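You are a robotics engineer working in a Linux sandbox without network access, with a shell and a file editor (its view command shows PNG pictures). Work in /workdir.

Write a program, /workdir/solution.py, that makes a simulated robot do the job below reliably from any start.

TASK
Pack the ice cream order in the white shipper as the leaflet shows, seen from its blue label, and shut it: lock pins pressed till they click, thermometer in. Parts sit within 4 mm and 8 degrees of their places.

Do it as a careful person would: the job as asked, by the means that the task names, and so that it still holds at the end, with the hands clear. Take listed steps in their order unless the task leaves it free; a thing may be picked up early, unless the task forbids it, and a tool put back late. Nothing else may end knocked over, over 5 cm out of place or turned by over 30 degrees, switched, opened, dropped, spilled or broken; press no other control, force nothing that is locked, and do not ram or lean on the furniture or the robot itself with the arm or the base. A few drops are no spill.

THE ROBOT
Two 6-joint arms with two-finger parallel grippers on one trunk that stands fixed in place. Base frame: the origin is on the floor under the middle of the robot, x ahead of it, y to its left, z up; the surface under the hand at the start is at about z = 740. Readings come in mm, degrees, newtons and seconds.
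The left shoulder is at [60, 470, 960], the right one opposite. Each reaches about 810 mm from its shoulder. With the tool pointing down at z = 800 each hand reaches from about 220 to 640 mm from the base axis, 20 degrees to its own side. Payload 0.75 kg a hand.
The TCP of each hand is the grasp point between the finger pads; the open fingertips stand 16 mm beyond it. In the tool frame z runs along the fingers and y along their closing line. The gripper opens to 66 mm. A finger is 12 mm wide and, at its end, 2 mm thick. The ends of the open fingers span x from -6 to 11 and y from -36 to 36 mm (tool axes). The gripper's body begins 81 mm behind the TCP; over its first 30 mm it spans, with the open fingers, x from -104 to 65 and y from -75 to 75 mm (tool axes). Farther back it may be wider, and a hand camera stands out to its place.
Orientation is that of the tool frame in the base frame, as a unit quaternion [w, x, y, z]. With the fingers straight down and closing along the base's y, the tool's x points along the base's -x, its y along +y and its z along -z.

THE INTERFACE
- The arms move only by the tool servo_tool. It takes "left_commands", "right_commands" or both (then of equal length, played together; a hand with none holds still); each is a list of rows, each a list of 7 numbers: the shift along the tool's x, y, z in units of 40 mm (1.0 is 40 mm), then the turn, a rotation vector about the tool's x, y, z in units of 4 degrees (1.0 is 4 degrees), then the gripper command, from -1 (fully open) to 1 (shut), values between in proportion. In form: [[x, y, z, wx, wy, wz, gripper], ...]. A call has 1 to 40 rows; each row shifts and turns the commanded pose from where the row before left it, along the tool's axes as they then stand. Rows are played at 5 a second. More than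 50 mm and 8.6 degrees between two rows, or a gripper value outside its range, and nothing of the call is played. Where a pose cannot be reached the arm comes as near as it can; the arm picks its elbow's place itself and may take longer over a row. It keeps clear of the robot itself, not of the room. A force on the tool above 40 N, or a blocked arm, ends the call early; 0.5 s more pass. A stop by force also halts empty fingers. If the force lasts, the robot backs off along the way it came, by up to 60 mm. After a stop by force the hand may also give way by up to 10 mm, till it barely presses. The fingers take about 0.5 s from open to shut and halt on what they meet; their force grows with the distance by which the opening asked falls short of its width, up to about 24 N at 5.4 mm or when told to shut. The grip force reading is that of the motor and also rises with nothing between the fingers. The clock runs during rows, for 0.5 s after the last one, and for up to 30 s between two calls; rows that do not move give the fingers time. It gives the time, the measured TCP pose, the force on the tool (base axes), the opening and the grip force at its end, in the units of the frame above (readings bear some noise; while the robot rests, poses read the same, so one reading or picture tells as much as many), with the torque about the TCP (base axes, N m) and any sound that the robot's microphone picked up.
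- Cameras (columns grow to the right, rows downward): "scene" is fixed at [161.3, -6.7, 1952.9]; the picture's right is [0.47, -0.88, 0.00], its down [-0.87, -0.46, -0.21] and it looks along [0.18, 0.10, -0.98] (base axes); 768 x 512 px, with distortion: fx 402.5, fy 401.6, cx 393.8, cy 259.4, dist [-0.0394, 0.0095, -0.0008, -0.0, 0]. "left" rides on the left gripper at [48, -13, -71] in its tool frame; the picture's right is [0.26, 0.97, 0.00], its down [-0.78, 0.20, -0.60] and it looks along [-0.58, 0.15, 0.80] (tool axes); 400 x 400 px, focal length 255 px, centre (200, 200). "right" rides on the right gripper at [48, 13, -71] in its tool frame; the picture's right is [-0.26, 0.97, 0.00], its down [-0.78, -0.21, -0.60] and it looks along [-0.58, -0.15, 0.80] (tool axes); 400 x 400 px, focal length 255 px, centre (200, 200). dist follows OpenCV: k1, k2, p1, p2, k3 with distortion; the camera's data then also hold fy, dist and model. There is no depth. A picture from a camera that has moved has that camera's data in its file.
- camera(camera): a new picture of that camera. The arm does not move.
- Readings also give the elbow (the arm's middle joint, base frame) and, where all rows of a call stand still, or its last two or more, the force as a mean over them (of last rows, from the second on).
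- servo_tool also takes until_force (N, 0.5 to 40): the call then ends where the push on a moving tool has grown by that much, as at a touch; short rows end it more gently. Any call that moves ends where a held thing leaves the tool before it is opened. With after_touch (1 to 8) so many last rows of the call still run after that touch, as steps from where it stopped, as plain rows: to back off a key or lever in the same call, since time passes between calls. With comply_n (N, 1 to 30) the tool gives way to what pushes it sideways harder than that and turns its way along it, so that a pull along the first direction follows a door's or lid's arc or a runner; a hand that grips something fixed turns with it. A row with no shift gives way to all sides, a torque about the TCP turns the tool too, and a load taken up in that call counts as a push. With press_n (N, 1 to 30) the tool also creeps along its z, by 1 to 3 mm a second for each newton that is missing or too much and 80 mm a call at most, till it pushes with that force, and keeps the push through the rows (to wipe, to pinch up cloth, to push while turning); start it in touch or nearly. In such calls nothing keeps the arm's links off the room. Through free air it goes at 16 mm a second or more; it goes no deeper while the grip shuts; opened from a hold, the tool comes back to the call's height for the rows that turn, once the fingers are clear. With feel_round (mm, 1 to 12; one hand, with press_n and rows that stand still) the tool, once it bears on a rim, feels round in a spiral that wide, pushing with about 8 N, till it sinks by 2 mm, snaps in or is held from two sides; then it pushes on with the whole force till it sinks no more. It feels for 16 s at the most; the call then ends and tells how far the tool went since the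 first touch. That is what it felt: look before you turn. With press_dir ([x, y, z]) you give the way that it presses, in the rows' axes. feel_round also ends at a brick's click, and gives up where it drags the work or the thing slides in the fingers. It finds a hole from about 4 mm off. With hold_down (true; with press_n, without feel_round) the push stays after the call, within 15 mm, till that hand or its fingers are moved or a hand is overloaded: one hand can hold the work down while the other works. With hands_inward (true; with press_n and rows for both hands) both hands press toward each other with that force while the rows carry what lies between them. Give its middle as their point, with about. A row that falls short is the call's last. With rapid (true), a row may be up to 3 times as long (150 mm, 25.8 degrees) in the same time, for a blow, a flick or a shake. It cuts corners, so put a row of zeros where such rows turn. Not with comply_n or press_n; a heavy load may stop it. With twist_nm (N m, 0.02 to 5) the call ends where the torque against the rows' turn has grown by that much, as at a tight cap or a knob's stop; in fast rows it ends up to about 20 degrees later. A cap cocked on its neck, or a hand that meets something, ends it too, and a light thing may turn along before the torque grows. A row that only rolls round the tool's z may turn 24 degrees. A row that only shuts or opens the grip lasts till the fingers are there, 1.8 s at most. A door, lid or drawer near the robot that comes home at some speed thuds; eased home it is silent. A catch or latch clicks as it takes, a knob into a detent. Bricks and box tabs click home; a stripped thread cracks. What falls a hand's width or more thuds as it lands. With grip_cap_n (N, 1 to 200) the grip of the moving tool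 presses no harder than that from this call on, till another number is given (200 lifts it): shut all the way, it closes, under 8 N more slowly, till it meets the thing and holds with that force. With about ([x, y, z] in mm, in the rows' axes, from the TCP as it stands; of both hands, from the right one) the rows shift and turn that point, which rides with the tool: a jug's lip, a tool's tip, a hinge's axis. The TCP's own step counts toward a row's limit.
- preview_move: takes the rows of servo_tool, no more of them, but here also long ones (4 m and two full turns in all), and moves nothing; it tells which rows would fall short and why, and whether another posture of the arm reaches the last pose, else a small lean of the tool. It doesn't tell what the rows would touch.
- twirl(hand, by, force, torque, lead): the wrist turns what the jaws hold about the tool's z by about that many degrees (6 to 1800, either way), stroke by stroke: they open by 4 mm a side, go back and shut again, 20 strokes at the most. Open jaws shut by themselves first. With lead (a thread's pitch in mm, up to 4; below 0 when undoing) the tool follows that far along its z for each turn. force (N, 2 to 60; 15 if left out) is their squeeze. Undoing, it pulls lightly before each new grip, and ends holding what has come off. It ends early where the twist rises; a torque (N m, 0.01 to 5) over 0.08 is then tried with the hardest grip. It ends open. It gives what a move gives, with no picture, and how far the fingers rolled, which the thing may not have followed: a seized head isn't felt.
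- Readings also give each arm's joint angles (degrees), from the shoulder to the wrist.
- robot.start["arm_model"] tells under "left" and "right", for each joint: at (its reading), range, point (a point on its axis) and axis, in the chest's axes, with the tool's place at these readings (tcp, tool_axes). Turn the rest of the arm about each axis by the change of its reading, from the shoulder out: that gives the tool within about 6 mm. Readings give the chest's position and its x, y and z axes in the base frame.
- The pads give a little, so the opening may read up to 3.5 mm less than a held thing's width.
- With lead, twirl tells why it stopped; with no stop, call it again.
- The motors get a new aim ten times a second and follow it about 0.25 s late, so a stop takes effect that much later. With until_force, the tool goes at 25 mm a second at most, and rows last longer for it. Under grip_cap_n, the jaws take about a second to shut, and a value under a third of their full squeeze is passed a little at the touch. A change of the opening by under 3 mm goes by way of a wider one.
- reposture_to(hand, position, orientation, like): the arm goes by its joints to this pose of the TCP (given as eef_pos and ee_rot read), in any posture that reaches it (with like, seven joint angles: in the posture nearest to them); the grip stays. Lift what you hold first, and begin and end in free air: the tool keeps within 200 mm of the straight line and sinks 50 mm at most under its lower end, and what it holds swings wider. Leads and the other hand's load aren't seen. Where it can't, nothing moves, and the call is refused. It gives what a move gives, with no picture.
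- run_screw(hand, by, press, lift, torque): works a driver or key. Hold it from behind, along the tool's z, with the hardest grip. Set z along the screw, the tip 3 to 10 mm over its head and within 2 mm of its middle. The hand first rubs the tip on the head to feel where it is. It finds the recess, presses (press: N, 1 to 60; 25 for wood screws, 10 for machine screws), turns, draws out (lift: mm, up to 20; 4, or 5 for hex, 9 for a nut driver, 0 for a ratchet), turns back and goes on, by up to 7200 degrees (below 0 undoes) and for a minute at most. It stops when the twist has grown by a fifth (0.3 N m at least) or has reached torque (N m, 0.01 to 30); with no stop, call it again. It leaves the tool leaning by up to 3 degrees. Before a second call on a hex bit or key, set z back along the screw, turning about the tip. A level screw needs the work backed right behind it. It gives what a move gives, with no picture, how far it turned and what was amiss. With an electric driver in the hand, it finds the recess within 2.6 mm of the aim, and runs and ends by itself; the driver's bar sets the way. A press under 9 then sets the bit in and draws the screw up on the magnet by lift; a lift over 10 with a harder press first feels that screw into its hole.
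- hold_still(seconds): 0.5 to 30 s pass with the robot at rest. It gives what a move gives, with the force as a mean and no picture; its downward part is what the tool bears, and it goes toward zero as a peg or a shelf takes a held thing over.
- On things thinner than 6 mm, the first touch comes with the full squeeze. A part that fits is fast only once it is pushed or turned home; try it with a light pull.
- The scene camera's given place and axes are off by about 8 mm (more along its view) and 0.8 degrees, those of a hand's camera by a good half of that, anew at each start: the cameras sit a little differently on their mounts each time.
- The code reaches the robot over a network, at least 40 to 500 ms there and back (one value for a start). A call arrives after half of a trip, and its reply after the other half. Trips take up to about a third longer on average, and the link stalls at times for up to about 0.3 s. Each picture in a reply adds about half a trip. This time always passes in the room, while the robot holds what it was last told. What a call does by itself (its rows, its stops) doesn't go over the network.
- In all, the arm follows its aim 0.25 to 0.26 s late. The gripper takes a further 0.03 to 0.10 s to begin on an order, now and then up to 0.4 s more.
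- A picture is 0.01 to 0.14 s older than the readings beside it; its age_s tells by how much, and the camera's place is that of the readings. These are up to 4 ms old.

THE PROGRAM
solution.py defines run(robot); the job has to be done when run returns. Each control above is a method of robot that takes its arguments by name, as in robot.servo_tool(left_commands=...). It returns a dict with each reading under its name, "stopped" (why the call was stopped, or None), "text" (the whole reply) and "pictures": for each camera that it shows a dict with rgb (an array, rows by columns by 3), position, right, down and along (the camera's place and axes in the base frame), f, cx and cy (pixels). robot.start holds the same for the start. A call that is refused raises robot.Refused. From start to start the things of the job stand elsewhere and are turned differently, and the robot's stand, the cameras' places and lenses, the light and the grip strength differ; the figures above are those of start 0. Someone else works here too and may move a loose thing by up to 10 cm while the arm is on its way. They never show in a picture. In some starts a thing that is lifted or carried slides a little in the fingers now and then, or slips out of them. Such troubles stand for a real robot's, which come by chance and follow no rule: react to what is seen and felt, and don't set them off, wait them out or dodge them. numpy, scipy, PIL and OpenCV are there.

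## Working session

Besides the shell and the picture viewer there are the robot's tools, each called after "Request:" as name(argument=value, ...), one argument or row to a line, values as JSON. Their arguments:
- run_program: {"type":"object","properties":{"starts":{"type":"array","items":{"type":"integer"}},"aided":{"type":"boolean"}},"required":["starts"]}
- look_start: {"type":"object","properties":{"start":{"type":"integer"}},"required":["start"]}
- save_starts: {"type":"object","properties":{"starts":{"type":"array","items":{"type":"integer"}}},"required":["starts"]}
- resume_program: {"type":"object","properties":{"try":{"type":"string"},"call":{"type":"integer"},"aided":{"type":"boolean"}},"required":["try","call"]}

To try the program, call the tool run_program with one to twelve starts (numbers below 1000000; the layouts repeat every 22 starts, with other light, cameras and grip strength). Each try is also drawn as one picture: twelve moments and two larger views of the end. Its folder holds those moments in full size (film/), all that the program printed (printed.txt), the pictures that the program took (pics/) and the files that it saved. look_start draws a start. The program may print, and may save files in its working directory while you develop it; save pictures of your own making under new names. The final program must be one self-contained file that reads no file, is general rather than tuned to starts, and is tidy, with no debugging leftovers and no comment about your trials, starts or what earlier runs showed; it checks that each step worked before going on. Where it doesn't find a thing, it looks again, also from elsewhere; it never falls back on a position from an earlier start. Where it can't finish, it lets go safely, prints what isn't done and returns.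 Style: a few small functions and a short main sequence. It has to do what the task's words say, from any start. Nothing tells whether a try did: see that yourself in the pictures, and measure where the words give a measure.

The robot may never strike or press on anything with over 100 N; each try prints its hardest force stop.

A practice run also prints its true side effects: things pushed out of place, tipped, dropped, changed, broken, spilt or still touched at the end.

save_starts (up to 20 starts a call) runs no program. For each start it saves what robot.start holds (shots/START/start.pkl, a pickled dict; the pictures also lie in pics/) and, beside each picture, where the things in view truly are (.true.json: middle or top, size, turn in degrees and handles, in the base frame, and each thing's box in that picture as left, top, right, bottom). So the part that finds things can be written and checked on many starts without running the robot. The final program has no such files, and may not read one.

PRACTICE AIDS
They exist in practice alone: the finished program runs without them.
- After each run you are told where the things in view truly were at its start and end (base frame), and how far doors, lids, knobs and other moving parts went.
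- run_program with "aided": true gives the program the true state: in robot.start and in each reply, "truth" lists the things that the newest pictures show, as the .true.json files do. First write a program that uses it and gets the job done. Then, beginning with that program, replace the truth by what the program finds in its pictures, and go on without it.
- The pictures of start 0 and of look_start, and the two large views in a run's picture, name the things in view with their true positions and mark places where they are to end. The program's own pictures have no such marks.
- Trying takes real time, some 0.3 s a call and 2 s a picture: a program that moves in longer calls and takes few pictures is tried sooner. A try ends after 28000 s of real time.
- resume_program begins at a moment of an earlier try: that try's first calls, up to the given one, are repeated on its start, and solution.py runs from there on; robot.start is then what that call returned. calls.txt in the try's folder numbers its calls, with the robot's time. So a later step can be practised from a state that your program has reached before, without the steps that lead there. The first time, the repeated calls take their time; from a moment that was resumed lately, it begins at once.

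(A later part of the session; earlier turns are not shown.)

View /workdir/tmp/inside.png

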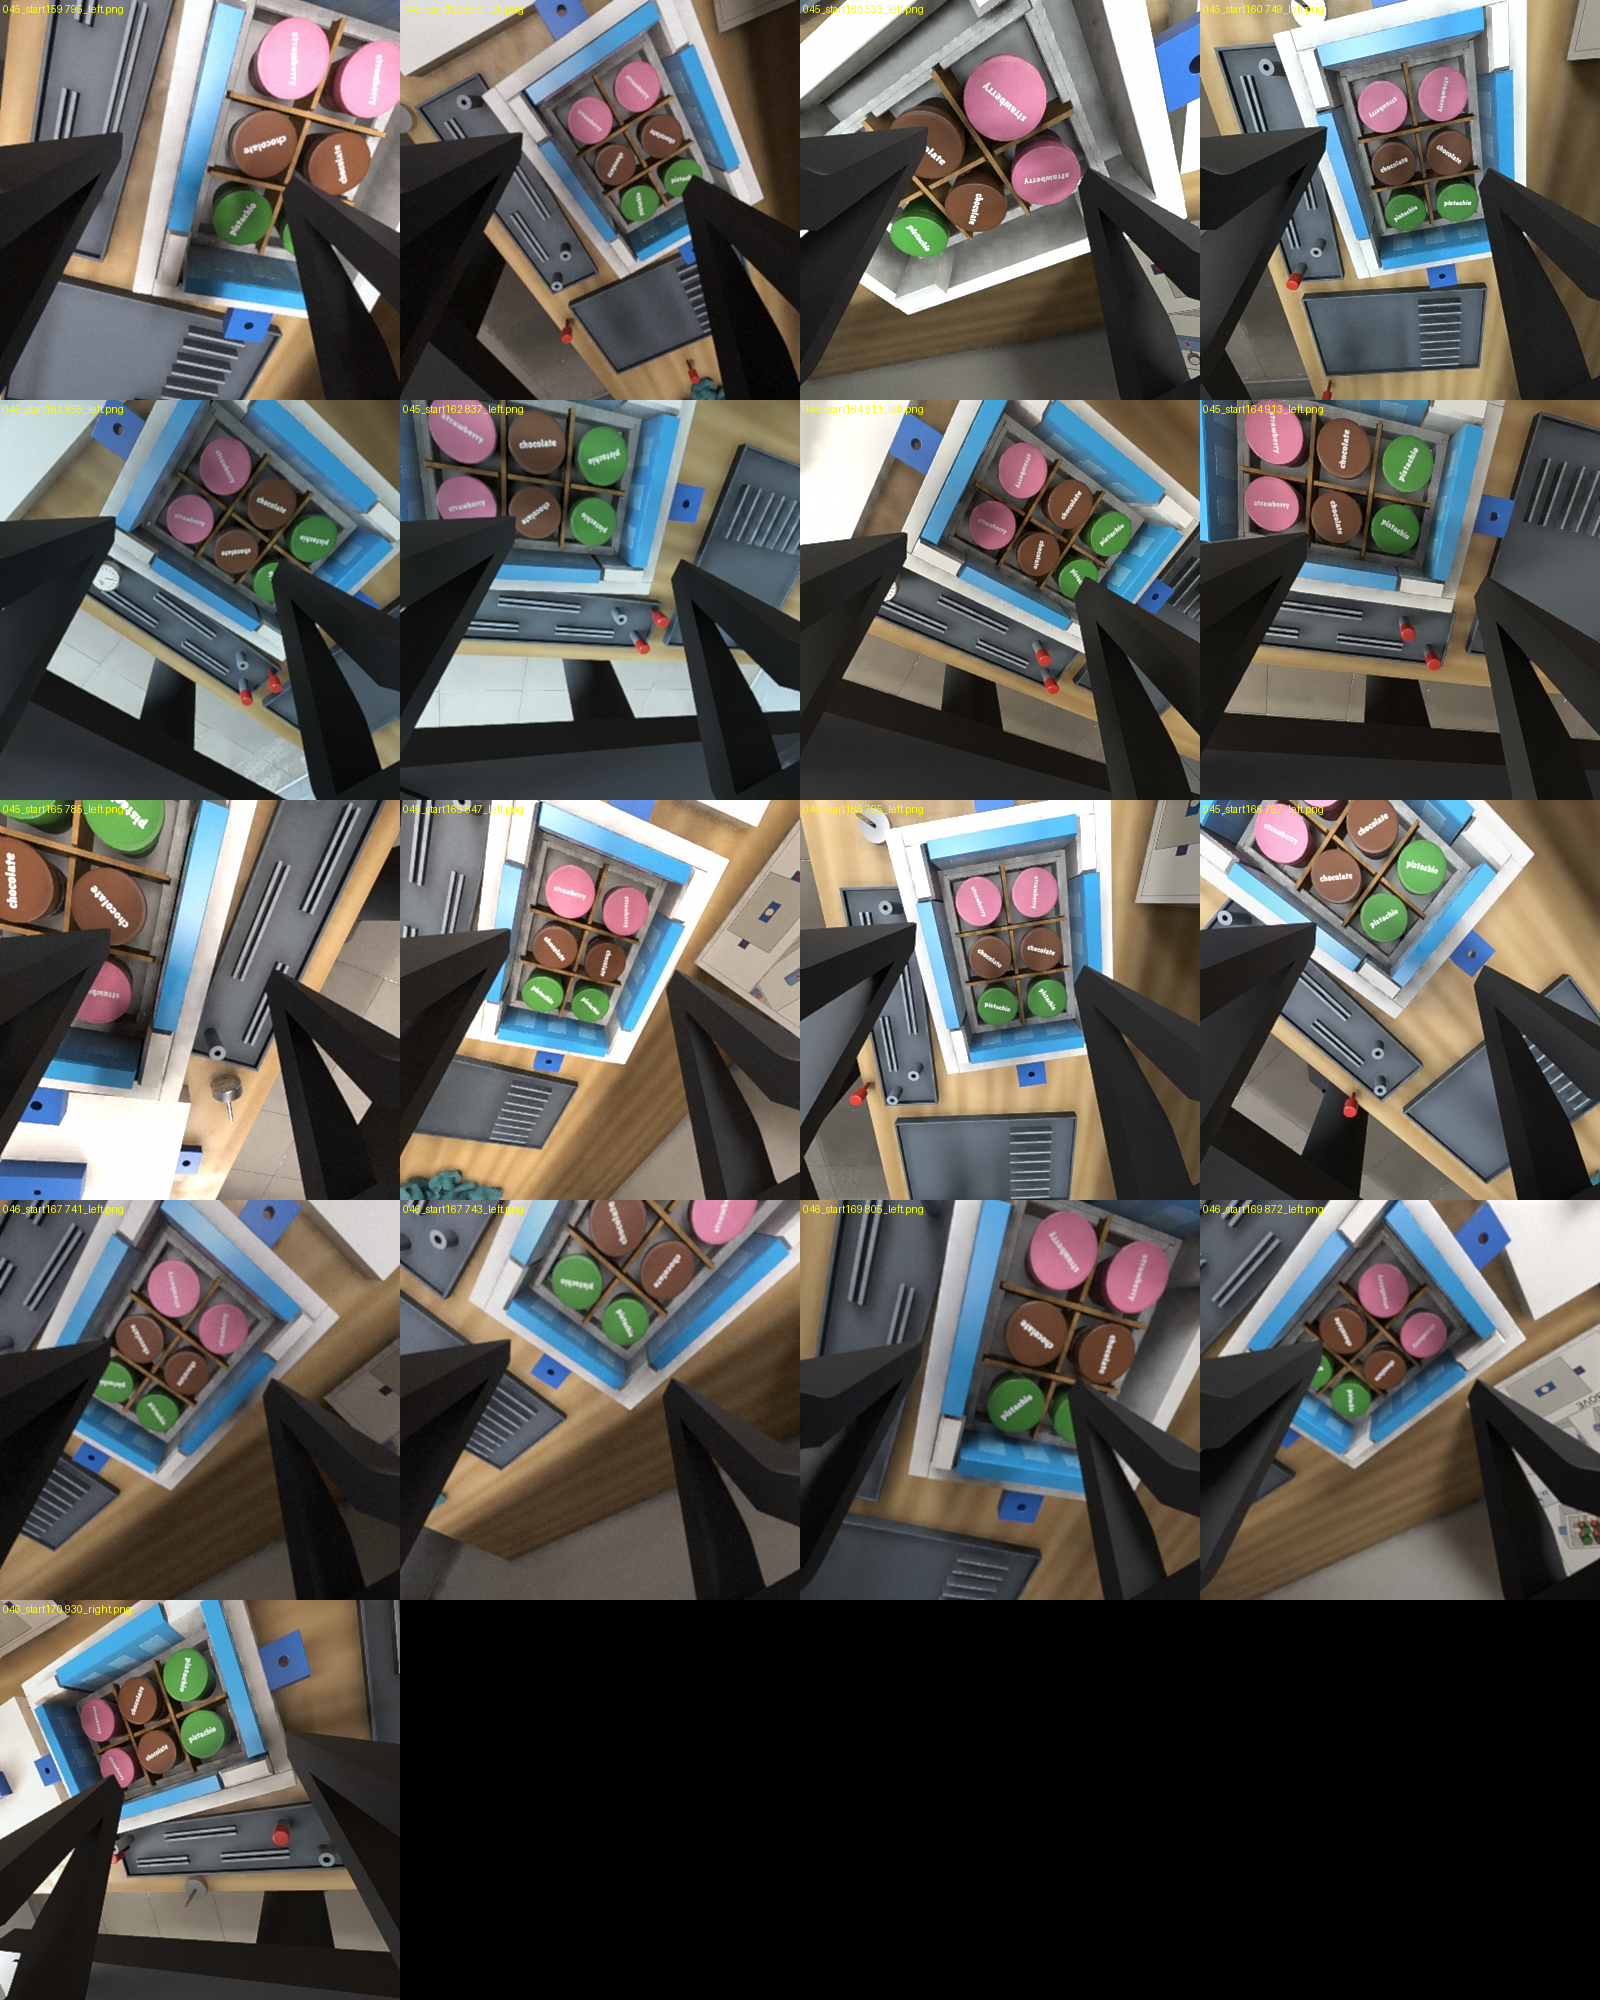

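```bash
cd /workdir && for d in runs/045_start* runs/046_start*; do cmp -s solution.py $d/solution.py && s=same || s=DIFFERENT; echo "== $d ($s)"; cut -c1-150 $d/printed.txt | uniq -c; done | head -60; grep -nE "open\(|pickle|truth|#D|imwrite|\.save\(" solution.py | head
```

```text
== runs/045_start151 (same)
      1 Mishap: the right arm did not get there (stopped in row 9 (right hand): the held thing left the tool; the commanded pose is now the measured one).
      1 Mishap: something is in the left hand's way.
      1 Mishap: the lock pin has moved.
      1 The order is packed and shut.
== runs/045_start154 (same)
      1 Mishap: the left arm did not get there (stopped in row 1 (left hand): the held thing left the tool; the commanded pose is now the measured one).
      1 The order is packed and shut.
== runs/045_start155 (same)
      1 Mishap: the first pictures do not agree.
      1 The order is packed and shut.
== runs/045_start159 (same)
      1 Mishap: the first pictures do not agree.
      1 Mishap: the left arm did not get there (stopped in row 17 (left hand): the held thing left the tool; the commanded pose is now the measured one).
      1 Mishap: the left arm did not get there (stopped in row 7 (left hand): the held thing left the tool; the commanded pose is now the measured one).
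      1 The order is packed and shut.
== runs/045_start160 (same)
      1 The order is packed and shut.
== runs/045_start162 (same)
      1 Mishap: the left arm did not get there (stopped in row 29 (left hand): the held thing left the tool; the commanded pose is now the measured one).
      1 Mishap: the left arm did not get there (stopped in row 9 (left hand): the held thing left the tool; the commanded pose is now the measured one).
      1 The order is packed and shut.
== runs/045_start164 (same)
      1 The order is packed and shut.
== runs/045_start165 (same)
      1 Mishap: the left arm did not get there (stopped in row 12 (left hand): the held thing left the tool; the commanded pose is now the measured one).
      1 Mishap: the left arm did not get there (stopped in row 7 (left hand): the held thing left the tool; the commanded pose is now the measured one).
      1 The order is packed and shut.
== runs/045_start166 (same)
      1 The order is packed and shut.
== runs/046_start167 (same)
      1 The order is packed and shut.
== runs/046_start168 (same)
      1 Mishap: the ice brick does not go in.
      1 Mishap: the ice brick has swung in the fingers.
      1 Mishap: the shipper seems to have moved.
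      1 Mishap: the ice brick has swung in the fingers.
      8 Mishap: the ice brick cannot be grasped as it lies.
      1 Not done: lid, ice brick, lock pin, lock pin, thermometer.
== runs/046_start169 (same)
      1 The order is packed and shut.
== runs/046_start170 (same)
      1 Mishap: the right arm did not get there (stopped in row 7 (right hand): the held thing left the tool; the commanded pose is now the measured one).
      1 The order is packed and shut.
```

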